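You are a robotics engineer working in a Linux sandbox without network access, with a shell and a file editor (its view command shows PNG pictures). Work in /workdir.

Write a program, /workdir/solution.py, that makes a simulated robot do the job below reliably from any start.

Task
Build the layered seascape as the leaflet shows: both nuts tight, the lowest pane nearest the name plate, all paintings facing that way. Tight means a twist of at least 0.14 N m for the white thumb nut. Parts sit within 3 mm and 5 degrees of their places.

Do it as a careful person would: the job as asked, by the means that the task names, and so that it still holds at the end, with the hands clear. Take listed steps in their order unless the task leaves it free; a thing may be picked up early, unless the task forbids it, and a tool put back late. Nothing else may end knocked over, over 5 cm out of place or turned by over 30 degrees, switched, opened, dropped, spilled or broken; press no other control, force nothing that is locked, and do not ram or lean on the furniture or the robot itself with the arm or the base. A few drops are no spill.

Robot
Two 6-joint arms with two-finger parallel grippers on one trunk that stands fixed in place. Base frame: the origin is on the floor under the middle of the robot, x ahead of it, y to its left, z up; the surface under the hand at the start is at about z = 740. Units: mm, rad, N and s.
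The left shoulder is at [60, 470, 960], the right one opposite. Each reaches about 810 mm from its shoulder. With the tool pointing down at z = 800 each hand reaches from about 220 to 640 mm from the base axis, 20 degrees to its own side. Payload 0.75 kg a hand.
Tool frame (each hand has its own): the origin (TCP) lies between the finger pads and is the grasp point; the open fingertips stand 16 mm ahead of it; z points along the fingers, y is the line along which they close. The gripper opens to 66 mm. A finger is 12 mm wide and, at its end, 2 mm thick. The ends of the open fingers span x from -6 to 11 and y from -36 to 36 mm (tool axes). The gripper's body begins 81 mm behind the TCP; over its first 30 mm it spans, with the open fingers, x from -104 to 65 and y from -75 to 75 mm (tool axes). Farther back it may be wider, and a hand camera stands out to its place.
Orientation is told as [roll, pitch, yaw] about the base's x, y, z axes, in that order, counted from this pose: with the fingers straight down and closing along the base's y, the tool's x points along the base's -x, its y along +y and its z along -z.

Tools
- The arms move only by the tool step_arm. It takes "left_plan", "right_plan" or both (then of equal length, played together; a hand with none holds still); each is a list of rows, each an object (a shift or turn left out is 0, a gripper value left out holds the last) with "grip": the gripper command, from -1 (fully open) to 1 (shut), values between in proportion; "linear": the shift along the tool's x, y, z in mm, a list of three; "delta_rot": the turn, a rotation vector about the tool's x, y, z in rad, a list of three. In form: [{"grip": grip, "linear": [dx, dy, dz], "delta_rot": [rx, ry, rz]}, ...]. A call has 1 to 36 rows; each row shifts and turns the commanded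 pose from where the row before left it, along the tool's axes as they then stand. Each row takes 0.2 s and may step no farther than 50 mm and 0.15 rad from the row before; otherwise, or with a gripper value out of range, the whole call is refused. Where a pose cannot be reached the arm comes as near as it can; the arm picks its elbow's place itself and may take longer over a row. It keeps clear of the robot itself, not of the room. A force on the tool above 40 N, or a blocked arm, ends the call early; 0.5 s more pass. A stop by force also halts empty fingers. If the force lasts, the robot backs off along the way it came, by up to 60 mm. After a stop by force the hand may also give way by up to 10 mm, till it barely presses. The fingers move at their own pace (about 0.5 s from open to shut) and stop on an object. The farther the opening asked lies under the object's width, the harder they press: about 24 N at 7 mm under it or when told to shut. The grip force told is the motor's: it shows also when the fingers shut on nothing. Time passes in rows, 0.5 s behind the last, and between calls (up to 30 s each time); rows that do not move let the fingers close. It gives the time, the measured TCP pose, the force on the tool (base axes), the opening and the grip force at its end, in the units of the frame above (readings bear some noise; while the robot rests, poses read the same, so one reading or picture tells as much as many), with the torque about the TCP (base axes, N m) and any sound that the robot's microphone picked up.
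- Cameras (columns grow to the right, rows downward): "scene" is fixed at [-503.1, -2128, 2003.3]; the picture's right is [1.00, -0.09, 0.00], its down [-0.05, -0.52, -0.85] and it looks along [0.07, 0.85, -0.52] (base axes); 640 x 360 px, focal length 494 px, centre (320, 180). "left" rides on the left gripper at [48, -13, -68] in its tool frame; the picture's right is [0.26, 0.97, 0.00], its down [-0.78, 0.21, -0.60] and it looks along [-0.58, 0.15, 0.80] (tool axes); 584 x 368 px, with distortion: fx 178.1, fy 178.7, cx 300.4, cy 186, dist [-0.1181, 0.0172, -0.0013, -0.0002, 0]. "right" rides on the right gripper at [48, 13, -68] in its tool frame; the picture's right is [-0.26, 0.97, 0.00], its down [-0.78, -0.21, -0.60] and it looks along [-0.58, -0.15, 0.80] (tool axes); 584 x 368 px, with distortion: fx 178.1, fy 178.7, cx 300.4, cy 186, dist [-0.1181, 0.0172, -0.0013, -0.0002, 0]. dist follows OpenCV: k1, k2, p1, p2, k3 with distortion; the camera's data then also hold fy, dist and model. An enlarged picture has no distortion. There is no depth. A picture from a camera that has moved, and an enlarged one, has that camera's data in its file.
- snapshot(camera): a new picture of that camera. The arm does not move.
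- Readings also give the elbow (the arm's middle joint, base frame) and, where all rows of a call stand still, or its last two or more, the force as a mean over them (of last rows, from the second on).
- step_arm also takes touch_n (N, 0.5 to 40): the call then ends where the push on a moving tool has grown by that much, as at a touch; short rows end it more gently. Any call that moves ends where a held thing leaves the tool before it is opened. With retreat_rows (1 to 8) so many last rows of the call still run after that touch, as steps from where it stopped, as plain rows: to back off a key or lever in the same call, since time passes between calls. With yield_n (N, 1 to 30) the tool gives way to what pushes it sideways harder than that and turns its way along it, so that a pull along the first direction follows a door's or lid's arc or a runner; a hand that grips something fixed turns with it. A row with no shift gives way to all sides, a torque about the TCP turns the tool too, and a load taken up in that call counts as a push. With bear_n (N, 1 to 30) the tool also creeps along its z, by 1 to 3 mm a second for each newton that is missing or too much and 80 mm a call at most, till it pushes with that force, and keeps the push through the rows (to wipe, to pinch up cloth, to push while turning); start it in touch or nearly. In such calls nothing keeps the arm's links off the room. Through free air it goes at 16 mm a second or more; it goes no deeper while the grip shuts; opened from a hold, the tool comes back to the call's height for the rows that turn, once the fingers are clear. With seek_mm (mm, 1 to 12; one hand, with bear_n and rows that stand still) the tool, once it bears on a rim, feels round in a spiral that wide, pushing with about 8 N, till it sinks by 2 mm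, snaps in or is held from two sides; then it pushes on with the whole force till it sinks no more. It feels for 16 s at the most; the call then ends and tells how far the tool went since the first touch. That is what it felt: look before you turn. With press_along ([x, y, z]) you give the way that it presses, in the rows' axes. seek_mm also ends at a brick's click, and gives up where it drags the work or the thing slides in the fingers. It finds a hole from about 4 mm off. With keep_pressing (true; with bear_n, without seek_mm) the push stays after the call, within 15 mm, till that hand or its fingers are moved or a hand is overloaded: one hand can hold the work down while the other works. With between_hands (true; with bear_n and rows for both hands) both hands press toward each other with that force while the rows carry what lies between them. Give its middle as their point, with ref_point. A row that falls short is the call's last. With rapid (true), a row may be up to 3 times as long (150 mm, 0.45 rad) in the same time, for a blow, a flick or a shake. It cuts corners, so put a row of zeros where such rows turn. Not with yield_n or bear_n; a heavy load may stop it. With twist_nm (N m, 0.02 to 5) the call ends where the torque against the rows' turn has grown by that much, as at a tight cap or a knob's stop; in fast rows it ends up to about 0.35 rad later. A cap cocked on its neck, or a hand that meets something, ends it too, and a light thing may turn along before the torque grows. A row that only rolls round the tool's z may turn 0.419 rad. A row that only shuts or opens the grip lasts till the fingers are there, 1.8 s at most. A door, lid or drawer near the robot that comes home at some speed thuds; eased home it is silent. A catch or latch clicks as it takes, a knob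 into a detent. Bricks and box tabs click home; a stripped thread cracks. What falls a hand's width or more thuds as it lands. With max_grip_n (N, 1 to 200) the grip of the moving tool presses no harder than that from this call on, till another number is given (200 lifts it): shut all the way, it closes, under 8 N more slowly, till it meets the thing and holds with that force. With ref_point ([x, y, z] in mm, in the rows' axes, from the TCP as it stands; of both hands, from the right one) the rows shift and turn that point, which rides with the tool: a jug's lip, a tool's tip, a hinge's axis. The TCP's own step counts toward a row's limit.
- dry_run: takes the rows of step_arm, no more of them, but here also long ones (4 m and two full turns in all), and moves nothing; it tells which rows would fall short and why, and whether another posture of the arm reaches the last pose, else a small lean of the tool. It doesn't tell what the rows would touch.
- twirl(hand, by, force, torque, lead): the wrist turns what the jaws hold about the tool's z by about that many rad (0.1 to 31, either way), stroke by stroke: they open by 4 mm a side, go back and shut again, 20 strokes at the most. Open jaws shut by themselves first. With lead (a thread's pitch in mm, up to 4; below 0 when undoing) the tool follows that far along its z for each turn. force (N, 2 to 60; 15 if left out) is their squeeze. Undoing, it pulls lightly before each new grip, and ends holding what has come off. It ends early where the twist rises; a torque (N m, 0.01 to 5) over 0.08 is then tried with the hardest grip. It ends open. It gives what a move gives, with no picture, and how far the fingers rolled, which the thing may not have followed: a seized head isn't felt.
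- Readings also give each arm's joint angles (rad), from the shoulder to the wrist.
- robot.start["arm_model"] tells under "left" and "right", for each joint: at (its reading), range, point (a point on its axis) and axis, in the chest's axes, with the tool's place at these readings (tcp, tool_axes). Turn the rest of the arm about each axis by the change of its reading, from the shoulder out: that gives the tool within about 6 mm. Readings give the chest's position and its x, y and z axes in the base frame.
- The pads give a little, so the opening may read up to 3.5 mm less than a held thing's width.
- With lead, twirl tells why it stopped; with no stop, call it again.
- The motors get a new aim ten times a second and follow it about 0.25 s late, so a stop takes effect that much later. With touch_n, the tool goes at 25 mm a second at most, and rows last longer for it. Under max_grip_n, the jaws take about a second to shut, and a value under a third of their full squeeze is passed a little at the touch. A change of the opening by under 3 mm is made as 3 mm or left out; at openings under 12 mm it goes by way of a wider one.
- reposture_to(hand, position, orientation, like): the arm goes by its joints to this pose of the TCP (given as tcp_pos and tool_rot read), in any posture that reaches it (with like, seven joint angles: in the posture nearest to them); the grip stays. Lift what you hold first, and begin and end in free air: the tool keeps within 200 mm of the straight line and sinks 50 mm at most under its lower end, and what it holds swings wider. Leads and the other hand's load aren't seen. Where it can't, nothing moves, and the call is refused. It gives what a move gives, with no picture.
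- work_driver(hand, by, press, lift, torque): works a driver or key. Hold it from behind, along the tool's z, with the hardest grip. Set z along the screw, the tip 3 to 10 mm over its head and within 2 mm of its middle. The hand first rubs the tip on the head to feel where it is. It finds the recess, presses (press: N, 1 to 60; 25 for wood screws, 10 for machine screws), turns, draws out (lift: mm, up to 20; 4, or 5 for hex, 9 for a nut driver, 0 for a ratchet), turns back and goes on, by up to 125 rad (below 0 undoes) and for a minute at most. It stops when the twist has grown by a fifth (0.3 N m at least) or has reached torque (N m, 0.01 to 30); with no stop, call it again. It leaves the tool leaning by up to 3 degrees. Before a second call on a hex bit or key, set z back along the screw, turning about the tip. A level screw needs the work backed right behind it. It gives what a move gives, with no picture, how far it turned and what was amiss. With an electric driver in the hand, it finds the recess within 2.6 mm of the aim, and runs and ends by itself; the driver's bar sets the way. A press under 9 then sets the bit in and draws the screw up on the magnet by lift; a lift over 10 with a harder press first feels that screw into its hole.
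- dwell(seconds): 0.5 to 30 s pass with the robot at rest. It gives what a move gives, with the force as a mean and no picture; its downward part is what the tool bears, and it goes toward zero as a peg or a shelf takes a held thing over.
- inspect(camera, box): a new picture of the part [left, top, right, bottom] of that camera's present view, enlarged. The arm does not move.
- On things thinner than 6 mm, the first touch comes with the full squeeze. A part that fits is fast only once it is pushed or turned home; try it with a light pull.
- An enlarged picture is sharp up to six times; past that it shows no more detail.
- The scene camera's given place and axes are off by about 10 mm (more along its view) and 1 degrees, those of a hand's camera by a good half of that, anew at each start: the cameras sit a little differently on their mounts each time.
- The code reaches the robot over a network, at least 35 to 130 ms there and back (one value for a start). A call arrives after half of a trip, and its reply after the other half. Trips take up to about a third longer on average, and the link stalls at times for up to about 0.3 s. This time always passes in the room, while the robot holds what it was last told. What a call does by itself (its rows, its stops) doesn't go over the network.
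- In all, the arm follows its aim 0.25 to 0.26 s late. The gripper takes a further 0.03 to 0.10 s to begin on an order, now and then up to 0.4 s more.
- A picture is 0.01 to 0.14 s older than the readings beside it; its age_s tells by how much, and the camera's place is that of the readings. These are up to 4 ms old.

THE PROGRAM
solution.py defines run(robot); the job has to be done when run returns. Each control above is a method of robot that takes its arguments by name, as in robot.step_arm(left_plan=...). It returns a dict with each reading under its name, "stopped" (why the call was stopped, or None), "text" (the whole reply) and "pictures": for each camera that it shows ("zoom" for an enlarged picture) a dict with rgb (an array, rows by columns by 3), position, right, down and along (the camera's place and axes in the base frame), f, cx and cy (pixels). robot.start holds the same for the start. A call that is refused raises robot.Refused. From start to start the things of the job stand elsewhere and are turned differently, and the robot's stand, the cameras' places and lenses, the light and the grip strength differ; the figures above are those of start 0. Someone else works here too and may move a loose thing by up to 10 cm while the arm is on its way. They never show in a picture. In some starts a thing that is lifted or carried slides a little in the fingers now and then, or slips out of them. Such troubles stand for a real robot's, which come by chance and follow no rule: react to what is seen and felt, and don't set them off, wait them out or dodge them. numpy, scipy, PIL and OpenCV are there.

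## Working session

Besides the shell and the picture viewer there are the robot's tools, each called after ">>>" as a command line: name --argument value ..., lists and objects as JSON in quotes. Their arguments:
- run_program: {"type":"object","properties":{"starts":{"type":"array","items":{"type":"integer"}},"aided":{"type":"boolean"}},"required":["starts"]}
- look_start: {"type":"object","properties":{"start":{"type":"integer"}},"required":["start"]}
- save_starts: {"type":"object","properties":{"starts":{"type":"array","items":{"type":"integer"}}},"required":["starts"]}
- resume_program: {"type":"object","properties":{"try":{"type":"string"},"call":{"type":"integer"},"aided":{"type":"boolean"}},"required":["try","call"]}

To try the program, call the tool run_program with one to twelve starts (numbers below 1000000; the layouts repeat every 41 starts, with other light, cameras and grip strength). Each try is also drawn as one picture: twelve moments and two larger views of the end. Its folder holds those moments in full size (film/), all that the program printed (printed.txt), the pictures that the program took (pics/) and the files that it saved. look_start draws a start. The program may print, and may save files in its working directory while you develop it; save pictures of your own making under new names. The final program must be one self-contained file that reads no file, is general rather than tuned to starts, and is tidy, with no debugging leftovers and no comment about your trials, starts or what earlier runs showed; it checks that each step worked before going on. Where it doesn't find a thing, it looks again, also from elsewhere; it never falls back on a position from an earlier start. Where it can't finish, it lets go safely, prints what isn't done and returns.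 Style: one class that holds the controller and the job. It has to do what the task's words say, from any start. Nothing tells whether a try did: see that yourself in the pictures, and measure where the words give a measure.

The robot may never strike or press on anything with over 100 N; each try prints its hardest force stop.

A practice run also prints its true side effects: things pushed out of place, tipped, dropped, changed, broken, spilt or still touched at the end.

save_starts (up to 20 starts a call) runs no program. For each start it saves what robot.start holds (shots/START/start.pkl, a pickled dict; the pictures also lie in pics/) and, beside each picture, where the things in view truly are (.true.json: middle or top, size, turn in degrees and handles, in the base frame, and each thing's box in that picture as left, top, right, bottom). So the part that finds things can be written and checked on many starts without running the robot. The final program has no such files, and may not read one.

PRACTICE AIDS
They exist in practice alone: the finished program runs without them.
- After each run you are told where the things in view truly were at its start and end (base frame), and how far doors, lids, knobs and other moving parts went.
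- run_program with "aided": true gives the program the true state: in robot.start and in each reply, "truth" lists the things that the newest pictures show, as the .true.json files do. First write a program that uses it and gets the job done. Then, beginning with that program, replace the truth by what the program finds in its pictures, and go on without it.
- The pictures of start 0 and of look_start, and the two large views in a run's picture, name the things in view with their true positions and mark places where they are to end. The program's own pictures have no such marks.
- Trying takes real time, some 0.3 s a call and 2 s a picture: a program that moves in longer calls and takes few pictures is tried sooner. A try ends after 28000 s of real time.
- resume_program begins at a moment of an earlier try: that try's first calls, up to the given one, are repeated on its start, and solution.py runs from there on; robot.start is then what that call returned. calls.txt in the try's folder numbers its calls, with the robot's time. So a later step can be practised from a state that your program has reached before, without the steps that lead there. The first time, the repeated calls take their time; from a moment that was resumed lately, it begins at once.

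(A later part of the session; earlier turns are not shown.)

```bash
cd /workdir; cat src/g_skill.py
```

```text
    # ------------------------------------------------------------ handling

    def unrest(self, thing):
        """Covariance of a move that the thing may have made unseen."""
        if isinstance(thing.carrier, str):
            return spread_about(move(-PINCH) @ thing.pose, SLIP)
        if thing.carrier is None:
            return resting(thing.pose, 1.5, 0.015)
        return (IN_HOLDER if thing.carrier is self.board else IN_SEAT) + LEANING * (thing.kind == "pane")

    def check(self, view, thing):
        return self.see(view, thing, self.unrest(thing))

    def holding(self, hand, thing):
        return thing.width - 4.2 < self.opening(hand) < thing.width + 3

    def hover(self, hand, thing, goal, opening):
        """Takes the empty hand over its goal at the thing; gives its picture from there, if it arrives."""
        over = move(HOVER * Z) @ goal
        self.make_room(hand, over)
        self.sync(hand)
        if not self.travel(hand, over, grip=grip_for(opening)):
            return None
        view = self.photograph(hand)
        self.see_fingers(view)
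        if isinstance(thing.carrier, Record):
            self.see(view, thing.carrier)
        return view

    def descend(self, hand, goal):
        """Takes the open fingers straight down round a thing; false if they meet something."""
        self.glide(hand, [move(HOVER * Z) @ goal, move(21 * Z) @ goal], pace=0.5)
        return self.glide(hand, [move(9 * Z) @ goal], pace=0.4) and self.lower(hand, goal)

    def take_hold(self, thing, plan):
        """Shuts the fingers on the thing in the planned grasp; false if it isn't where it was or the grasp fails.

        A pane shows only edge on to the hand that takes it, so it is looked at beforehand.
        """
        def shifted():
            return norm((self.stance(thing) - planned)[:3, 3]) > 8
        hand, planned = plan.hand, self.stance(thing)
        if isinstance(thing.carrier, str):
            self.post_watcher(thing.carrier)
            self.watch(thing.carrier, thing, self.unrest(thing) + ASKEW)
        elif thing.kind == "pane" and thing.carrier is not None:
            self.locate(thing)
        view = None if shifted() else self.hover(hand, thing, self.stance(thing) @ plan.grasp, plan.opening)
        if view is None:
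            return False
        if thing.kind != "pane" and not self.check(view, thing):
            self.locate(thing)
            return False
        self.match_along(thing, view)
        if shifted():
            return False
        goal = self.stance(thing) @ plan.grasp
        if self.descend(hand, goal):
            self.grip(hand, 0)
            if self.holding(hand, thing):
                return True
        self.arms[hand].failed.append(goal)
        self.let_go(hand, thing)
        if not isinstance(thing.carrier, str):
            self.miss(thing)
        return False

    def miss(self, thing):
        """Looks for a thing that may have been pushed or fallen; a pane no longer counts as standing in its slot."""
        if thing.kind == "pane":
            self.put(thing, None, self.frame(thing), ASKEW)
        self.locate(thing)

    def let_go(self, hand, thing, back=False):
        """Opens the fingers and takes them off the thing: up along the pads, or straight back.

        Between panes they stay close together.
        """
        self.arms[hand].held = None
        self.grip(hand, thing.width + (5 if self.opening(hand) < 16 and thing.kind == "pane" else SPREAD))
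        tool = self.tool(hand)
        away = -Z if back else tool[2, :3] * [1, 0, 1]
        self.glide(hand, [within_reach(hand, tool @ move(HOVER * away / norm(away)))], pace=0.6)

    def pick(self, thing, plan):
        """Takes the thing up, or out of the other hand; false if it isn't where it was."""
        hand, carrier = plan.hand, thing.carrier
        if not self.take_hold(thing, plan):
            return False
        M = self.stance(thing)
        found = twist(inv(self.tool(hand)) @ M @ plan.grasp) * [0, 1, 0, 1, 0, 1]
        if thing.kind != "pane" or carrier is self.board:
            thing.origin = carrier, inv(self.frame(carrier)) @ M
        thing.grasp = plan.grasp
        self.put(thing, hand, untwist(found) @ inv(plan.grasp), 0)
        self.doubt(thing, 0.25 * self.unrest(thing))
        self.arms[hand].held = thing
        if isinstance(carrier, str):
            self.let_go(carrier, thing, back=True)
        else:
            self.glide(hand, [move(HOVER * Z) @ self.tool(hand)], pace=0.4)
        return True

    def release(self, hand, thing, carrier, M):
        """Lets go of the thing, which is at M in this carrier's frame."""
        self.let_go(hand, thing)
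        self.put(thing, carrier, M, 0)
        self.doubt(thing, self.unrest(thing))

    def recover(self, thing, seat=None):
        """Finds a thing that has slipped out of the fingers, first in its holder or seat if it was over that."""
        M = self.frame(thing)
        places = [(None, flat(*M[:2, 3], yaw_of(M))), thing.origin] + ([] if seat is None else [(self.base, seat)])
        near = [place for place in places if norm((self.frame(place[0]) @ place[1] - M)[:2, 3]) < 15]
        self.release(thing.carrier, thing, *near[-1])
        self.miss(thing)

    def set_down(self, hand, carrier, M):
        """Stands the held thing at M in this carrier's frame."""
        def tool(height):
            return move(height * Z) @ self.frame(carrier) @ M @ inv(thing.pose)
        thing = self.arms[hand].held
        self.make_room(hand, tool(0))
        self.travel(hand, tool(26))
        view = self.photograph(hand)
        if carrier is not None:
            self.see(view, carrier)
        self.check(view, thing)
        self.glide(hand, [tool(14)], pace=0.4)
        if not self.lower(hand, tool(-0.5)):
            self.lower(hand, tool(-0.5), (1, 4))
        self.release(hand, thing, carrier, M)
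        if thing.kind == "pane" or not self.check(self.photograph(hand), thing):
            self.locate(thing)

    def tool_for(self, thing, M):
        """The tool's pose that brings the held thing to M in the base's frame."""
        return self.frame(self.base) @ M @ inv(thing.pose)

    def post_watcher(self, hand):
        """Sets the other hand where it sees the face of the held pane, which this hand sees only edge on."""
        pane = self.arms[hand].held
        toward = self.base.pose[:3, :3] @ (1, 0.7 * SIDE[hand], -0.8)
        swept = np.vstack([self.around(OTHER[hand]) + self.base.pose[:3, :3] @ (-12, y, 0) for y in (-60, 0, 60)])
        found = self.lookout(carry(self.frame(pane), 1.4 * pane.shape.middle), 220, toward, swept)
        if found is not None:
            self.travel(*found, grip=-1)

    def watch(self, hand, thing, motion):
        """Looks at the base and at the thing over it or in it; tells of each whether it is there."""
        views = [self.photograph(hand)]
        if thing.kind == "pane":
            points = np.vstack([carry(self.frame(part), part.shape.corners) for part in (thing, self.base)])
            views.insert(0, self.photograph(OTHER[hand], points))
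        return self.see_in(views, self.base, self.unrest(self.base)), self.see_in(views, thing, motion)

    def astray(self, thing, M, upright=False):
        """How far the thing's corners are, or once upright would be, from their places at M in the base's frame."""
        corners, here = thing.shape.corners, self.stance(thing) if upright else self.frame(thing)
        return carry(inv(self.frame(self.base) @ M) @ here, corners) - corners

    def approach(self, hand, M):
        """Brings the held thing to M, just over the base, with the base in sight."""
        thing = self.arms[hand].held
        for _ in range(3):
            over = self.tool_for(thing, move(16 * Z) @ M)
            arriving = norm((over - self.tool(hand))[:2, 3]) > 45
            if arriving:
                self.make_room(hand, over)
            self.travel(hand, over)
            if arriving and thing.kind == "pane":
                self.post_watcher(hand)
            if self.watch(hand, thing, self.unrest(thing))[0]:
                break
            self.locate(self.base)
        self.glide(hand, [self.tool_for(thing, move(7 * Z) @ M)], pace=0.4)
        self.watch(hand, thing, self.unrest(thing))
        self.glide(hand, [self.tool_for(thing, M)], pace=0.4)

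    def easiest_way(self, hand, seat, last):
        """The way in that suits the arm and keeps the tool as planned, though the thing has turned in the fingers.

        A failed try turns it further, so the next one is led by the other end.
        """
        thing = self.arms[hand].held
        ways = seat @ ways_in(thing)
        tools = self.tool_for(thing, ways[:, 0])
        turned = norm(twist(inv(self.frame(self.base) @ seat @ thing.grasp) @ tools)[:, :3], axis=1)
        return ways[np.argmin(np.minimum(self.effort(hand, tools), 50) + stretch(hand, tools) / 100
                              + 2 * tools[:, 2, 2] + 12 * turned + 6 * (ways[:, 0, 2, 0] * last[2, 0] > 1e-4))]

    def insert(self, hand, seat):
        """Takes the held thing into its seat. Where it stands on something instead, tries with more sway, and aside.

        A part other than a pane is also in if it holds fast as it is lifted for the next try.
        """
        thing, way = self.arms[hand].held, seat[None]
        for number, radius in enumerate((0, 0, 0, 1.5, 1.5, 1.5, 2.5, 2.5, 2.5)):
            aside = move(radius * carry(spin(Z, 2.4 * number), X))
            way = aside @ self.easiest_way(hand, seat, way[0])
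            self.approach(hand, way[0])
            for step, row in zip(way[1:], thing.way[1:]):
                goal, sway = self.tool_for(thing, step), np.maximum(row[5:], min(1.5 * number, 3))
                if not (self.lower(hand, goal, sway) or self.lower(hand, goal, (3, 4))):
                    break
            if self.entered(hand, seat):
                return True
            here = self.tool(hand)
            lifted = move((self.tool_for(thing, move(8 * Z) @ way[0]) - here)[2, 3] * Z) @ here
            self.glide(hand, [lifted], pace=0.4, free=False)
            if thing.kind != "pane" and (lifted - self.tool(hand))[2, 3] > 6:
                self.glide(hand, [here], pace=0.4, free=False)
                return True
        return False

    def entered(self, hand, seat):
        """Looks whether the held thing is well down in its seat."""
        thing = self.arms[hand].held
        self.watch(hand, thing, self.unrest(thing))
        return self.astray(thing, seat)[:, 2].max() < thing.short and (thing.kind != "nut" or self.start_thread(hand))

    def start_thread(self, hand):
        """Gives the held nut its first turn; true if the stud then holds it against a push from the side."""
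        self.roll(hand, STROKE)
        turned, base = self.tool(hand), self.frame(self.base)
        self.glide(hand, [move(-2 * Z) @ turned @ move(9 * Y)], pace=0.4, free=False)
        self.check(self.photograph(hand), self.base)
        gone = inv(self.frame(self.base)) @ self.tool(hand) - inv(base) @ turned
        self.glide(hand, [turned], pace=0.4, free=False)
        return norm(gone[:2, 3]) < 4.5

    def review(self, hand, thing):
        """Looks at a thing just left in the base."""
        if not all(self.watch(hand, thing, self.unrest(thing) if thing.kind == "pane" else ASKEW)):
            self.locate(thing)

    def sits(self, thing, seat, above=0, upright=False):
        """Whether the thing is in this seat, or at most so far above it."""
        astray, play = self.astray(thing, seat, upright), above / 3
        astray[:, 2] -= np.clip(astray[:, 2].mean(), 0, above)
        return thing.carrier is self.base and norm(astray.mean(0)) < 2.2 + play and abs(astray).max() < 4 + play

    def straighten(self, pane, seat):
        """Stands a pane upright that leans in its notches, with its top edge loose between the fingertips."""
        plan = self.plan(pane, skip=self.panes)
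        if plan.cost == np.inf:
            return
        hand, grasp = plan.hand, move(10 * Z) @ plan.grasp
        if self.hover(hand, pane, self.frame(pane) @ grasp, pane.width + 9):
            if self.descend(hand, self.frame(pane) @ grasp):
                self.glide(hand, [self.stance(pane) @ grasp], pace=0.3)
            self.release(hand, pane, self.base, seat)
            self.locate(pane)

    def straddle(self, hand, nut):
        """Centres the open fingers round a nut on its stud, wound back for a stroke."""
        def goal(height=0):
            M = self.frame(self.base) @ move(nut.pose[:3, 3] + (20 + height) * Z)
            return M @ self.wound_back(hand, M @ DOWN) @ DOWN @ move(-2.5 * X)
        for _ in range(4):
            if norm((self.tool(hand) - goal())[:3, 3]) > 25:
                self.make_room(hand, goal())
                self.travel(hand, goal(HOVER), grip=grip_for(nut.width + 11))
            view = self.photograph(hand)
            self.see_fingers(view)
            if not self.check(view, self.base):
                self.let_go(hand, nut)
                self.locate(self.base)
                continue
            if norm((self.tool(hand) - goal())[:3, 3]) < 2.4:
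                return
            self.glide(hand, [move((goal(14) - self.tool(hand))[2, 3] * Z) @ self.tool(hand), goal(14)], pace=0.5)
            self.glide(hand, [goal(6)], pace=0.4)
            self.lower(hand, goal())

    def screw(self, nut, seat):
        """Runs the started nut down its stud, stroke by stroke; true once it is tight on the rail."""
        at = self.frame(self.base) @ seat[None]
        hand = min(SIDE, key=lambda hand: (self.efforts(hand, nut, at) + upright_only(nut)).min())
        free = min(FREE_RUN - 2 * STROKE, 2 * pi * (self.astray(nut, seat)[:, 2].mean() + 1))
        self.put(nut, self.base, seat, 0)
        tight, misses = False, 0
        for _ in range(10):
            self.straddle(hand, nut)
            quick = np.clip(free, 0, 2 * STROKE)
            self.roll(hand, quick - STROKE, 0)
            free -= quick
            misses = 0 if self.holding(hand, nut) else misses + 1
            tight = self.tighten(hand, nut, quick - STROKE)
            if tight or misses == 2:
                break
            self.roll(hand, -STROKE, nut.width + 11)
        self.release(hand, nut, self.base, seat)
        self.review(hand, nut)
        return tight and self.sits(nut, seat, 1)

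    def tighten(self, hand, nut, roll):
        """Turns the nut on by small steps; true once it is tight.

        It then resists with well over the twist asked, or so long that the pads must be slipping over its ribs.
        """
        twists = [0] * 10
        while roll < STROKE - 0.01 and self.holding(hand, nut):
            roll += 0.08 if twists[-1] > 0.8 * NUT_TWIST else 0.2
            self.roll(hand, roll)
            twists.append(self.twist_felt(hand))
            lasting = min(np.mean(twists[-10:-5]), np.mean(twists[-5:]))
            if np.mean(twists[-2:]) > 1.9 * NUT_TWIST or lasting > 0.95 * NUT_TWIST:
                print(f"A nut is tight: the twist on it has reached {max(twists):.2f} N m.")
                return True
        return False

    def drag(self, goal):
        """Slides the base to this place and then turns it there, holding it by the light bar."""
        base = self.base
        for _ in range(8):
            shift = (goal - base.pose)[:3, 3] * [1, 1, 0]
            turn = np.clip(wrap(yaw_of(goal) - yaw_of(base.pose)), -2.4, 2.4)
            plan = self.plan(base, None, upright_only(base), (base, self.bar))
            sliding = norm(shift) > 14 or abs(turn) > 0.25 and plan.cost == np.inf
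            if sliding:
                plan = self.plan(base, move([shift]) @ base.pose, 0, (base, self.bar))
            if plan.cost == np.inf or not sliding and abs(turn) <= 0.25:
                return
            hand = plan.hand
            if not sliding and abs(self.roll_at(hand, base.pose @ plan.grasp) - turn / 2) > pi / 2:
                plan.grasp = spin(Z, pi) @ plan.grasp
            if not self.take_hold(base, plan):
                continue
            start, tool = base.pose, self.tool(hand)
            if sliding:
                shares = 0.1, 1 + 10 / max(norm(shift), 10)
                self.glide(hand, [move(shift * share - 3 * Z) @ tool for share in shares], pace=0.3, free=False)
            else:
                self.roll(hand, self.roll_at(hand, tool) - turn - 0.25 * np.sign(turn), pace=0.25)
            M = self.tool(hand) @ inv(tool) @ start
            base.pose = flat(*M[:2, 3], yaw_of(M))
            self.let_go(hand, base)
            view = self.photograph(hand)
            if not self.match(base, [view], [start, *line(start, base.pose, 9)], 3, 0.04):
                self.locate(base)
                view = self.photograph(hand)
            if not self.see(view, self.bar, ASKEW):
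                self.locate(self.bar)
            self.mount(self.bar, BAR_SEATS)

    def make_way(self, thing):
        """Slides a pane outward in its holder, if that lets a hand get at the thing much better."""
        best = Record(cost=min(self.plan(thing).cost, 60) - 3, pane=None)
        for pane, (x, y) in zip(self.panes, HOLDERS):
            rest = pane.pose
            if pane.carrier is self.board and norm((self.frame(pane) - self.frame(thing))[:2, 3]) < 130:
                others = KDTree(self.obstacles(pane, self.board))
                for shift in (45, 70) if best.cost > 2 else ():
                    goal = pane.pose = flat(x, y + shift * np.sign(y), -pi / 2, 0)
                    cost = self.plan(thing).cost + shift / 30 if norm((goal - rest)[:2, 3]) > 12 else np.inf
                    if cost < best.cost and others.query(carry(self.frame(pane), pane.shape.cloud))[0].min() > 2:
                        best = Record(cost=cost, pane=pane, goal=goal)
                    pane.pose = rest
        if best.pane is None:
            return False
        pane, goal = best.pane, best.goal
        plan = self.plan(pane, self.frame(self.board) @ goal[None])
        if plan.cost < np.inf and self.take_hold(pane, plan):
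            shift = (self.frame(self.board) @ goal - self.frame(pane))[:3, 3]
            self.glide(plan.hand, [move(shift + Z) @ self.tool(plan.hand)], pace=0.2, free=False)
            self.release(plan.hand, pane, self.board, goal)
            self.locate(pane)
        return plan.cost < np.inf

    def turn_over(self, thing):
        """Takes a rail or the bar that lies on its side or back to a free place, and lets it roll to the next face."""
        M, usual = self.frame(thing), (thing.grasps, thing.width)
        quarters = round(np.arctan2(M[2, 1], M[2, 2]) / (pi / 2))
        rest = lying(thing.shape, quarters)
        _, thing.width, height = np.ptp(carry(rest, thing.shape.corners), axis=0)
        thing.grasps = inv(rest) @ grasps((-55, -33, -11, 11, 33, 55), height - 5, (0, pi), LEANS)
        share, drop = (0.38, 0) if abs(quarters) == 1 else (0.62, 22)
        tilted = move(drop * Z) @ lying(thing.shape, share * quarters)
        places, room = self.free_places(thing, np.empty((0, 3)))
        try:
            plan = self.plan(thing, places @ tilted, (60 / room[:, None]) ** 2)
            if plan.cost == np.inf:
                raise RuntimeError(f"no hand can turn the {thing.name} over")
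            if self.pick(thing, plan):
                self.set_down(plan.hand, None, places[plan.goal] @ tilted)
                self.locate(thing)
        finally:
            thing.grasps, thing.width = usual

    def scoop(self, pane, seat):
        """Takes up a lying pane by its side and holds it upright for the other hand."""
        plan = self.plan_scoop(pane, self.frame(self.base) @ seat)
        if plan.cost == np.inf:
            raise RuntimeError(f"no finger gets under the {pane.name}")
        hand = plan.hand
        view = self.hover(hand, pane, plan.way[0], SCOOP_OPENING)
        if view is None or self.see(view, self.board) is False or not self.check(view, pane):
            return self.locate(pane)
        way = self.scoop_way(pane, plan.grasp, plan.slope)
        if self.descend(hand, way[0]) and self.glide(hand, way[1:2], pace=0.2, free=False):
            self.grip(hand, 0)
            self.glide(hand, way[2:], pace=0.3, free=False)
        if not self.holding(hand, pane):
            self.arms[hand].failed.append(way[1])
            self.let_go(hand, pane, back=True)
            return self.locate(pane)
        self.put(pane, hand, inv(plan.grasp), 0)
        self.doubt(pane, 4 * self.unrest(pane))
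        self.arms[hand].held = pane
        self.glide(hand, [within_reach(hand, move(HOVER * Z) @ self.tool(hand))], pace=0.4)
        self.make_room(hand, plan.meeting @ plan.grasp)
        self.travel(hand, plan.meeting @ plan.grasp)

    # ------------------------------------------------------------ the job

    def stage(self, thing, goals, extra=0, avoid=np.empty((0, 3))):
        """Moves the thing about the felt till one grasp takes it to one of the goals; gives that plan."""
        for _ in range(8):
            in_the_way = (norm((avoid - self.frame(thing)[:3, 3])[:, :2], axis=1) < 26).any()
            plan = Record(cost=np.inf) if in_the_way else self.plan(thing, goals, extra)
            if thing.carrier is not None or thing.kind == "pane" or plan.cost < 7:
                break
            if self.make_way(thing):
                continue
            relay = self.relay(thing, goals, extra, avoid)
            if plan.cost <= relay.cost + 3:
                break
            try:
                if self.pick(thing, relay):
                    self.set_down(relay.hand, None, relay.place)
            except LookupError:
                self.recover(thing)
        if plan.cost == np.inf:
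            raise RuntimeError(f"no hand can take the {thing.name} to its place")
        return plan

    def mount(self, thing, seats):
        """Puts a part into one of these seats; takes it anew if it slips from the fingers, has fallen or sits badly.

        A nut is only started on its stud. A loose part that no hand seems to get at is looked at once more.
        """
        is_nut, looked_again = thing.kind == "nut", False
        for attempt in range(12):
            if any(self.sits(thing, seat, 6 * is_nut, upright=attempt > 6) for seat in seats):
                return
            fallen, left_at = thing.carrier is None and self.frame(thing)[2, 2] < 0.72, None
            try:
                if thing.kind == "pane" and self.sits(thing, seats[0], upright=True):
                    self.straighten(thing, seats[0])
                elif fallen and thing.kind == "pane":
                    self.scoop(thing, seats[0])
                elif fallen and not is_nut:
                    self.turn_over(thing)
                else:
                    plan = self.stage(thing, self.frame(self.base) @ seats, upright_only(thing) if is_nut else 0)
                    left_at = move(5.5 * is_nut * Z) @ seats[plan.goal]
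                    if self.pick(thing, plan):
                        self.place(plan.hand, seats[plan.goal], left_at)
            except LookupError:
                self.recover(thing, left_at)
            except RuntimeError:
                if looked_again or thing.carrier is not None or thing.pose is None:
                    raise
                self.locate(thing)
                looked_again = True
        raise RuntimeError(f"the {thing.name} doesn't go into its place")

    def place(self, hand, seat, left_at):
        """Leaves the held thing in its seat, or else where it came from."""
        thing = self.arms[hand].held
        if thing.kind == "nut":
            seat = seat @ self.wound_back(hand, self.tool_for(thing, seat))
        if self.insert(hand, seat):
            self.release(hand, thing, self.base, left_at)
            self.review(hand, thing)
        else:
            self.arms[hand].failed.append(self.tool_for(thing, seat))
            self.set_down(hand, *thing.origin)

    def share_out(self, pair, seats):
        """Pairs two like parts with the two sides of the base, so that each has an easy way."""
        def cost(thing, side):
            here, goals = self.frame(thing), seats(side)
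            return min(self.onward(thing, here[None], goals)[0], 10) + norm((goals[0] - here)[:2, 3]) / 50
        sides = min(((1, -1), (-1, 1)), key=lambda sides: sum(map(cost, pair, sides)))
        return list(zip(pair, sides))

    def find_all(self):
        for _ in range(3):
            views = self.survey()
            hands = self.find_base(views)
            if min(map(hands.count, SIDE)) >= 2 and self.find_board(views):
                break
        else:
            raise RuntimeError("the base and its board can't be found")
        for thing in [self.bar, *self.rails, *self.nuts]:
            self.search(thing, views)
        self.find_name_plate()

    def fit_rails(self):
        for rail, side in self.share_out(self.rails, lambda side: self.base.pose @ rail_seat(side)[None]):
            self.mount(rail, rail_seat(side)[None])
            self.base.shape, rail.pose = joined(self.base.shape, rail.shape, rail_seat(side)), None
            self.base.least_share = rail.least_share

    def bring_base_near(self):
        """Clears the nuts out of the base's way, each to its side, and slides the base to where the hands reach it."""
        way, poses = self.way_home(), []
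        for start, goal in itertools.pairwise(way):
            moved = move((goal - start)[:3, 3]) @ start
            poses += [start, *line(start, moved), *line(moved, goal)]
        swept = carry(np.array(poses), cloud(box(-92, 92, -92, 92, 0, 0), 15)).reshape(-1, 3)
        for nut, side in self.share_out(self.nuts, lambda side: way[-1] @ nut_seats(side)):
            self.stage(nut, way[-1] @ nut_seats(side), upright_only(nut), swept)
        for goal in way[1:]:
            self.drag(goal)

    def fit_nuts(self):
        for nut, side in self.share_out(self.nuts, lambda side: self.base.pose @ nut_seats(side)):
            seats = nut_seats(side)
            for _ in range(4):
                self.mount(nut, seats)
                if self.screw(nut, min(seats, key=lambda seat: norm(seat - nut.pose))):
                    break
            else:
                raise RuntimeError("a nut doesn't get tight")

    def true_up(self):
        """Looks over the finished row from the front, and straightens the panes that a finger has tipped."""
        seats = [pane_seat(number) for number in range(len(self.panes))]
        for aside in (0.3, -0.3, 0, 0.3):
            base = self.frame(self.base)
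            view = self.view_from(carry(base, (15, 0, 95)), 220, base[:3, :3] @ (1, aside, -1.2),
                                  carry(base, box(-92, 92, -92, 92, 20, 130)))
            if view is not None and self.check(view, self.base):
                leaning = [(pane, seat) for pane, seat in zip(self.panes, seats)
                           if self.check(view, pane) and not self.sits(pane, seat)]
                if not leaning:
                    return
                for pane, seat in reversed(leaning):
                    self.straighten(pane, seat)
        raise RuntimeError("the panes aren't seen to stand upright")

    def give_up(self):
        """Stands what is held back where it came from."""
        for hand, arm in self.arms.items():
            thing = arm.held
            if thing is not None:
                    self.set_down(hand, *thing.origin)
                arm.held = None
            self.grip(hand, 66)

    def build(self):
        """The steps of the leaflet, in their order."""
        steps = [("finding the parts", self.find_all),
                 ("the light bar", functools.partial(self.mount, self.bar, BAR_SEATS)),
                 ("the rails", self.fit_rails),
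                 ("bringing the base within reach", self.bring_base_near),
                 ("the nuts", self.fit_nuts)]
        steps += [("the " + pane.name, functools.partial(self.mount, pane, pane_seat(number)[None]))
                  for number, pane in enumerate(self.panes)]
        steps.append(("the last check", self.true_up))
        for number, (_, step) in enumerate(steps):
            try:
                step()
            except Exception as trouble:
                print(f"Stopped: {trouble}. Not done: {', '.join(name for name, _ in steps[number:])}.")
                self.give_up()
                break
        else:
            print("The seascape is built.")
        for hand in SIDE:
            self.withdraw(hand)
```

```bash
cd /workdir; cat src/c_core.py
```

```text
# Prior spread of an arm's errors: joint zeros, sag, shoulder, camera mount, lens, passing slack.
ARM_SPREAD = np.r_[[0.025] * 3, [0.035] * 2, 0.05, 0.002, 0.003, 0.02, 0.02, 0.004, 0.004, 2.0,
                   [0.01] * 3, 4.0, 4.0, 9.0, 0.01, 0.01, 0.01, 0.0012, 0.0015, 0.0015, [0.003] * 3]
ZEROS, SAG, ROOT, MOUNT, LENS, SLACK = (slice(a, b) for a, b in itertools.pairwise((0, 6, 10, 13, 19, 22, 28)))

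# What no single fit is trusted beyond: turn, shift, lens (as variances).
FIT_FLOOR = np.array([0.0015] * 3 + [0.15] * 3 + [0.001] * 3) ** 2


def resting(M, shift, yaw, tilt=0.003):
    """Covariance of the pose of a thing that lies on something level, or with a greater tilt, on anything."""
    return spread_about(inv(move(M[:3, 3])) @ M, [tilt, tilt, yaw, shift, shift, 80 * tilt])


def spread_about(M, deviations):
    """Covariance of a thing's pose M, from deviations about the axes of the frame that M is given in."""
    change = adjoint(inv(M)) * deviations
    return change @ change.T


IN_HOLDER = np.diag([0.003, 0.003, 0.005, 2.0, 0.5, 0.3]) ** 2
LEANING = spread_about(move(-6 * Z), [0.04, 0, 0, 0, 0, 0])             # of a pane in a slot
IN_SEAT = np.diag([0.004, 0.003, 0.004, 0.4, 0.4, 0.2]) ** 2
ASKEW = np.diag([0.04, 0.03, 0.01, 1.0, 1.0, 2.0]) ** 2    # of a thing that may have missed its seat
SLIP = np.array([0.003, 0.03, 0.003, 2.0, 0.15, 2.0])      # of a held thing, about the tool's axes

# Where the left hand looks from: x, y, z, and in degrees its yaw and its lean ahead and outward.
SURVEY = ((310, 320, 1000, 0, 0, 0), (330, 200, 960, 70, 10, -20), (320, 120, 990, 20, 12, 0),
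          (400, 130, 1000, -90, 0, 0), (440, 110, 980, -30, 25, -15), (600, 280, 1010, -90, 18, 0),
          (480, 330, 1010, -20, 5, 0))


HOVER = 35.0                                # the hand looks from this far over a grasp
SPREAD = 16.0                               # the jaws open this much wider than a thing
SCOOP_OPENING = 38.0                        # of the jaws, as one finger slips under a lying pane
STROKE = 2.75                               # the wrist rolls this far to either side
NUT_TWIST = 0.14                            # N m
FREE_RUN = 36.0                             # a nut surely turns this far before it meets the rail

LEANS = np.arange(-56, 57, 8)               # of the tool in a grasp, in degrees

BAR_SEATS = flat(0, 0, np.array([0, pi]), CHANNEL_FLOOR)


def rail_seat(side):
    return flat(0, side * (PIN_Y - RAIL_HOLE_Y), (1 - side) * pi / 2, DECK)


def nut_seats(side):
    return flat(0, side * PIN_Y, np.arange(6) * pi / 3, DECK + RAIL_HEIGHT)


def pane_seat(number):
    return flat((number - 3) * PITCH, 0, -pi / 2, DECK + NOTCH_FLOOR)


# Ways into the seats. A row holds roll and pitch in degrees, the shift, the height of the lowest corner,
# and how far the wrist sways the part along and across itself. A tilted part enters with one corner,
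# well inside, and then moves over to the walls beside that corner.
BAR_WAY = ((10, 2.5, -2, 2, 12, 0, 0), (10, 2.5, -2, 2, 6.3, 0, 0), (10, 2.5, 1, -1, 6.3, 0, 0),
           (2, 0.5, 0.7, -0.7, 4.5, 0, 0), (0, 0, 0, 0, 2.5, 0, 0))
RAIL_WAY = tuple((0, 0, 0, 0, height, 0, 0) for height in (37, 28, 17, 8)) + ((0, 0, 0, 1, 0, 0, 0),)
NUT_WAY = ((0, 0, 0, 0, 11, 0, 0), (0, 0, 0, 0, 7, 0, 0), (0, 0, 0, 0, 3.8, 0, 0), (0, 0, 0, 0, 3.8, 3, 3))
PANE_WAY = ((0, 6, -4.5, 0, 21, 0, 0), (0, 6, -4.5, 0, 10, 1, 4), (0, 6, 3, 0, 10, 0, 0),
            (0, 0, 2.5, 0, 9, 1.5, 4), (0, 0, 0.5, 0, 1, 0, 0))
BETWEEN_NUTS_WAY = ((0, 6, -4.5, 0, 39, 0, 0), (0, 6, -4.5, 0, 28, 0, 0), (0, 6, 3.5, 0, 28, 0, 0),
                    (0, 3, 3, 0, 21, 0, 0), (0, 3, 2, 0, 10, 1, 4), (0, 0, 0.5, 0, 6, 1.5, 4), (0, 0, 0, 0, 1, 0, 0))


def ways_in(thing):
    """The thing's poses on its way in, in the frame of its seat: one way for each corner that may lead."""
    steps = np.array([np.array(thing.way)[:, :5] * (y, x, x, y, 1) for x in (1, -1) for y in (1, -1)])
    turns = pose(radians(steps[..., :3]) * [1, 1, 0])
    return move(steps[..., 2:] - carry(turns, thing.shape.corners)[..., 2:].min(-2) * Z) @ turns


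def cramp(gap):
    """The cost of so little room round a hand."""
    return 0.6 * max(7 - gap, 0) + 3 * max(4 - gap, 0) if gap > -2 else np.inf


def upright_only(thing):
    """Rules out the grasps that can't spin the thing about its axis."""
    distance = np.where(thing.grasps[:, 2, 2] < -0.999, norm(thing.grasps[:, :3, 3], axis=1), np.inf)
    return np.where(distance < distance.min() + 1, 0, np.inf)


class SeascapeBuilder:
    """Controller and job."""

    def __init__(self, robot):
        self.robot = robot
        self.reply = robot.start
        self.state = np.zeros(2 * len(ARM_SPREAD))
        self.cov = np.diag(np.tile(ARM_SPREAD, 2) ** 2)
        self.things = []
        self.arms = {}
        for number, hand in enumerate(SIDE):
            q = backward(hand, reading_pose(self.reply, hand))
            self.arms[hand] = Record(block=np.arange(len(ARM_SPREAD)) + number * len(ARM_SPREAD),
                                     q=q, slack_at=q, aim=q, way=np.zeros(6), trim=np.zeros((2, 6)),
                                     synced=False, held=None, failed=[])
        for hand, arm in self.arms.items():
            arm.wide = self.view_of(hand, robot.start["pictures"][hand])
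        both_ways, all_round = (0, pi), np.arange(24) * pi / 12
        from_below = np.outer((1, -1), np.arange(75, 151, 15))
        nut_grasps = np.vstack([grasps(0, (11, 15, 19.5), all_round, LEANS), grasps(0, 11, all_round, from_below)])
        self.base = self.add("base", base_model(), least_size=25, least_share=0.6,
                             grasps=grasps((-40, -20, 0, 20, 40), DECK + 9, both_ways, LEANS[2:-2]), width=22)
        self.board = self.add("board", board_model(), least_size=25, least_share=0.5)
        self.leaflet = self.add("leaflet", leaflet_model())
        self.bar = self.add("light bar", bar_model(), least_size=12, least_share=0.6, feature=whiteness,
                            grasps=grasps((-40, -20, 0, 20, 40), 14.5, both_ways, LEANS), width=22,
                            way=BAR_WAY, short=7.3)
        self.rails = [self.add("rail", rail_model(), least_size=15, least_share=0.52, feature=brownness,
                               grasps=grasps((-55, -33, -11, 11, 33, 55), (16, 23), both_ways, LEANS), width=33.5,
                               way=RAIL_WAY, short=5.5) for _ in range(2)]
        self.nuts = [self.add("nut", nut_model(), least_size=4, least_share=0.55, feature=whiteness,
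                              grasps=nut_grasps, width=20.7, way=NUT_WAY, short=10.5) for _ in range(2)]
        self.panes = [self.add(name + " pane", pane_model(height, *painting), least_size=15, least_share=0.5,
                               grasps=grasps((-20, -10, 0, 10, 20), height - 11, both_ways, LEANS), width=5,
                               way=BETWEEN_NUTS_WAY if name == "boat" else PANE_WAY, short=5.5)
                      for name, (height, *painting) in PANES.items()]

    # ------------------------------------------------------------ estimation

    def bend(self, hand, q, errors):
        """How far the joints truly are from their readings."""
        sag = np.zeros(errors.shape[:-1] + (6,))
        sag[..., 1:5] = errors[..., SAG]
        return errors[..., ZEROS] + errors[..., SLACK] + sag * weight_torques(hand, q)

    def root(self, hand, errors):
        lean = errors[..., ROOT]
        return pose(lean * [1, 1, 0], shoulder(hand) + lean * Z) @ move(-shoulder(hand))

    def tool(self, hand, q=None, state=None):
        """Where the tool truly is at these joint readings."""
        arm = self.arms[hand]
        q = arm.q if q is None else q
        errors = (self.state if state is None else state)[..., arm.block]
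        return self.root(hand, errors) @ forward(hand, q + self.bend(hand, q, errors))

    def joints(self, hand, M):
        """The joint readings at which the tool truly is at M."""
        errors = self.state[self.arms[hand].block]
        q = backward(hand, inv(self.root(hand, errors)) @ M)
        return q - self.bend(hand, q, errors)

    def camera(self, view, state=None):
        state = self.state if state is None else state
        mount = untwist(state[..., self.arms[view.hand].block[MOUNT]])
        return self.tool(view.hand, view.q, state) @ view.mount @ mount

    def lens(self, view, state=None):
        return (self.state if state is None else state)[..., self.arms[view.hand].block[LENS]]

    def frame(self, carrier, state=None):
        """The pose of a hand or a thing; with None, of the room."""
        state = self.state if state is None else state
        if carrier is None:
            return np.eye(4)
        if isinstance(carrier, str):
            return self.tool(carrier, state=state)
        return self.frame(carrier.carrier, state) @ carrier.pose @ untwist(state[..., carrier.block])

    def add(self, name, shape, **more):
        """A new thing, not yet found.

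        A picture shows it if it bears out least_share of at least least_size of its edges; feature makes it
        stand out in a top view. It is gripped at this width, and is in its seat if less than short above that.
        """
        size = len(self.state)
        self.state, self.cov = np.pad(self.state, (0, 6)), np.pad(self.cov, (0, 6))
        thing = Record(name=name, kind=name.split()[-1], shape=shape, block=np.arange(size, size + 6),
                       carrier=None, pose=None, **more)
        self.things.append(thing)
        return thing

    def known(self, thing):
        return thing.pose is not None and (not isinstance(thing.carrier, Record) or self.known(thing.carrier))

    def put(self, thing, carrier, M, spread):
        """Forgets where the thing was: it is at M in its carrier's frame."""
        thing.carrier, thing.pose = carrier, M
        self.cov[thing.block] = self.cov[:, thing.block] = 0
        self.doubt(thing, spread)

    def doubt(self, thing, spread):
        self.cov[np.ix_(thing.block, thing.block)] += spread

    def expect(self, view, place, about=None):
        """The pose in the camera's frame, the lens, and their slopes over the state.

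        place gives the pose in the room for a stack of states.
        """
        states = self.state + 1e-5 * np.eye(len(self.state) + 1)[:, 1:]
        M = inv(self.camera(view, states)) @ place(states)
        values = np.c_[twist(inv(M[0] if about is None else about) @ M), self.lens(view, states)]
        return M[0], values[0], (values[1:] - values[0]).T / 1e-5

    def blockers(self, view, thing):
        """What may hide the thing, in the camera's frame."""
        back = inv(self.camera(view))
        result = [(other.shape.outer, back @ self.frame(other))
                  for other in self.things if other is not thing and self.known(other)]
        return result + [(hulls, back @ self.tool(hand, q)) for hand, q, hulls in view.hands]

    def sight(self, view, shape, place, blockers, more=0):
        """Fits a shape near where it is expected; more adds to the covariance of its pose."""
        self.attend(view.hand, view.q)
        M, values, slopes = self.expect(view, place)
        spread = slopes @ self.cov @ slopes.T + np.diag(FIT_FLOOR)
        spread[:6, :6] += more
        return fit_edges(view, shape, M, values[6:], spread, blockers)

    def absorb(self, view, place, fit):
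        """Kalman update with a fit."""
        soften = inv(np.eye(9) + fit.information * FIT_FLOOR)
        information, push = soften @ fit.information, soften @ fit.push
        before = self.state
        for _ in range(2):
            _, values, slopes = self.expect(view, place, fit.pose)
            miss = values - np.r_[np.zeros(6), fit.lens] + slopes @ (before - self.state)
            gain = self.cov @ slopes.T @ inv(np.eye(9) + information @ slopes @ self.cov @ slopes.T)
            self.state = before + gain @ (push - information @ miss)
        self.cov -= gain @ information @ slopes @ self.cov
        self.cov = (self.cov + self.cov.T) / 2
        for thing in self.things:
            if thing.pose is not None:
                thing.pose = thing.pose @ untwist(self.state[thing.block])
            self.state[thing.block] = 0

    def telling(self, view, thing, fit):
        """Whether a fit rests on enough of the thing. A pane must show its face, except to the hand that holds it."""
        if fit is None or fit.size < thing.least_size:
            return False
        ray = carry(fit.pose, thing.shape.middle)
        return thing.kind != "pane" or thing.carrier == view.hand or abs(ray @ fit.pose[:3, 1]) > 0.27 * norm(ray)

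    def see(self, view, thing, motion=None):
        """Takes in what the picture tells of the thing. False if it isn't there, None if out of sight.

        motion is the covariance of a usual move since it was last seen; far less and far more are tried too.
        """
        def place(states):
            return self.frame(thing, states)
        blockers, options = self.blockers(view, thing), []
        for more, handicap in [(0, 0)] if motion is None else [(0.01 * motion, 0), (motion, 0.04), (16 * motion, 0.18)]:
            fit = self.sight(view, thing.shape, place, blockers, more)
            if self.telling(view, thing, fit):
                options.append((fit.share - 0.04 * max(fit.surprise - 3.5, 0), handicap, fit, more))
        if not options:
            return None
        merit, handicap, fit, more = max(options, key=lambda option: option[0] - option[1])
        if merit - min(handicap, 0.08) < thing.least_share:
            return False
        self.doubt(thing, more)
        self.absorb(view, place, fit)
        return True

    def see_in(self, views, thing, motion):
        """Takes in pictures of a thing that may have moved before the first of them; true if one shows it."""
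        seen = False
        for view in views:
            seen = self.see(view, thing, None if seen else motion) or seen
        return seen

    def see_fingers(self, *views):
        """The fingertips show how the camera sits on the hand."""
        def place(states, depth=0):
            return self.tool(view.hand, view.q, states) @ move(depth * view.mount[:3, 2])
        view = Record(**{**vars(views[-1]), "image": np.percentile([v.image for v in views], 70, 0)})
        shape = fingers_model(self.opening(view.hand))
        fits = [self.sight(view, shape, functools.partial(place, depth=depth), []) for depth in (0, -12, 12, -24, 24)]
        fits = [fit for fit in fits if fit is not None and fit.share > 0.6]
        if fits:
            self.absorb(view, place, max(fits, key=lambda fit: fit.share - 0.02 * fit.surprise))

    def view_of(self, hand, picture):
        axes = np.eye(4)
        axes[:3] = np.array([picture[key] for key in ("right", "down", "along", "position")]).T
        hands = [(name, arm.q, [planes_of(corners) - [0, 0, 0, 1 if name == hand else 4]
                                for corners in hand_solids(self.opening(name))[:4 if name == hand else None]])
                 for name, arm in self.arms.items()]
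        return Record(hand=hand, q=self.arms[hand].q, image=picture["rgb"].astype(np.float32), hands=hands,
                      mount=inv(reading_pose(self.reply, hand)) @ untwist(twist(axes)),
                      focal=np.array([picture["f"], picture.get("fy", picture["f"])]),
                      centre=np.array([picture["cx"], picture["cy"]]) - 0.5,
                      dist=picture.get("dist", np.zeros(5)))

    def opening(self, hand):
        return self.reply[hand + "_opening"]

    def attend(self, hand, q):
        """Makes the arm's slack that of this posture: it changes as the arm moves."""
        arm = self.arms[hand]
        travel = abs(q - arm.slack_at).max()
        if travel > 0.002:
            slack, kept = arm.block[SLACK], 0.95 * np.exp(-travel / 0.6)
            self.state[slack] *= kept
            self.cov[slack] *= kept
            self.cov[:, slack] *= kept
            self.cov[slack, slack] += (1 - kept ** 2) * ARM_SPREAD[SLACK] ** 2
            arm.slack_at = q

    def call(self, control, **arguments):
        reply = getattr(self.robot, control)(**arguments)
        if "left_tcp_pos" in reply:
            self.reply = reply
            for hand, arm in self.arms.items():
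                arm.q = backward(hand, reading_pose(reply, hand))
                self.attend(hand, arm.q)
        return reply

    def photograph(self, hand, points=None):
        """A new picture: of the whole view, or enlarged round these points of the room."""
        arm = self.arms[hand]
        if points is None:
            return self.view_of(hand, self.call("snapshot", camera=hand)["pictures"][hand])
        wide = Record(**{**vars(arm.wide), "q": arm.q})
        pixels = project(wide, carry(inv(self.camera(wide)), points), self.lens(wide))
        size = np.array(wide.image.shape[1::-1])
        low, high = np.clip(pixels.min(0) - 8, 0, size), np.clip(pixels.max(0) + 8, 0, size)
        half = size * np.clip(((high - low) / size).max(), 0.2, 1) / 2
        middle = np.clip((low + high) / 2, half, size - half)
        part = [int(round(v)) for v in np.r_[middle - half, middle + half]]
        return self.view_of(hand, self.call("inspect", camera=hand, box=part)["pictures"]["zoom"])
```

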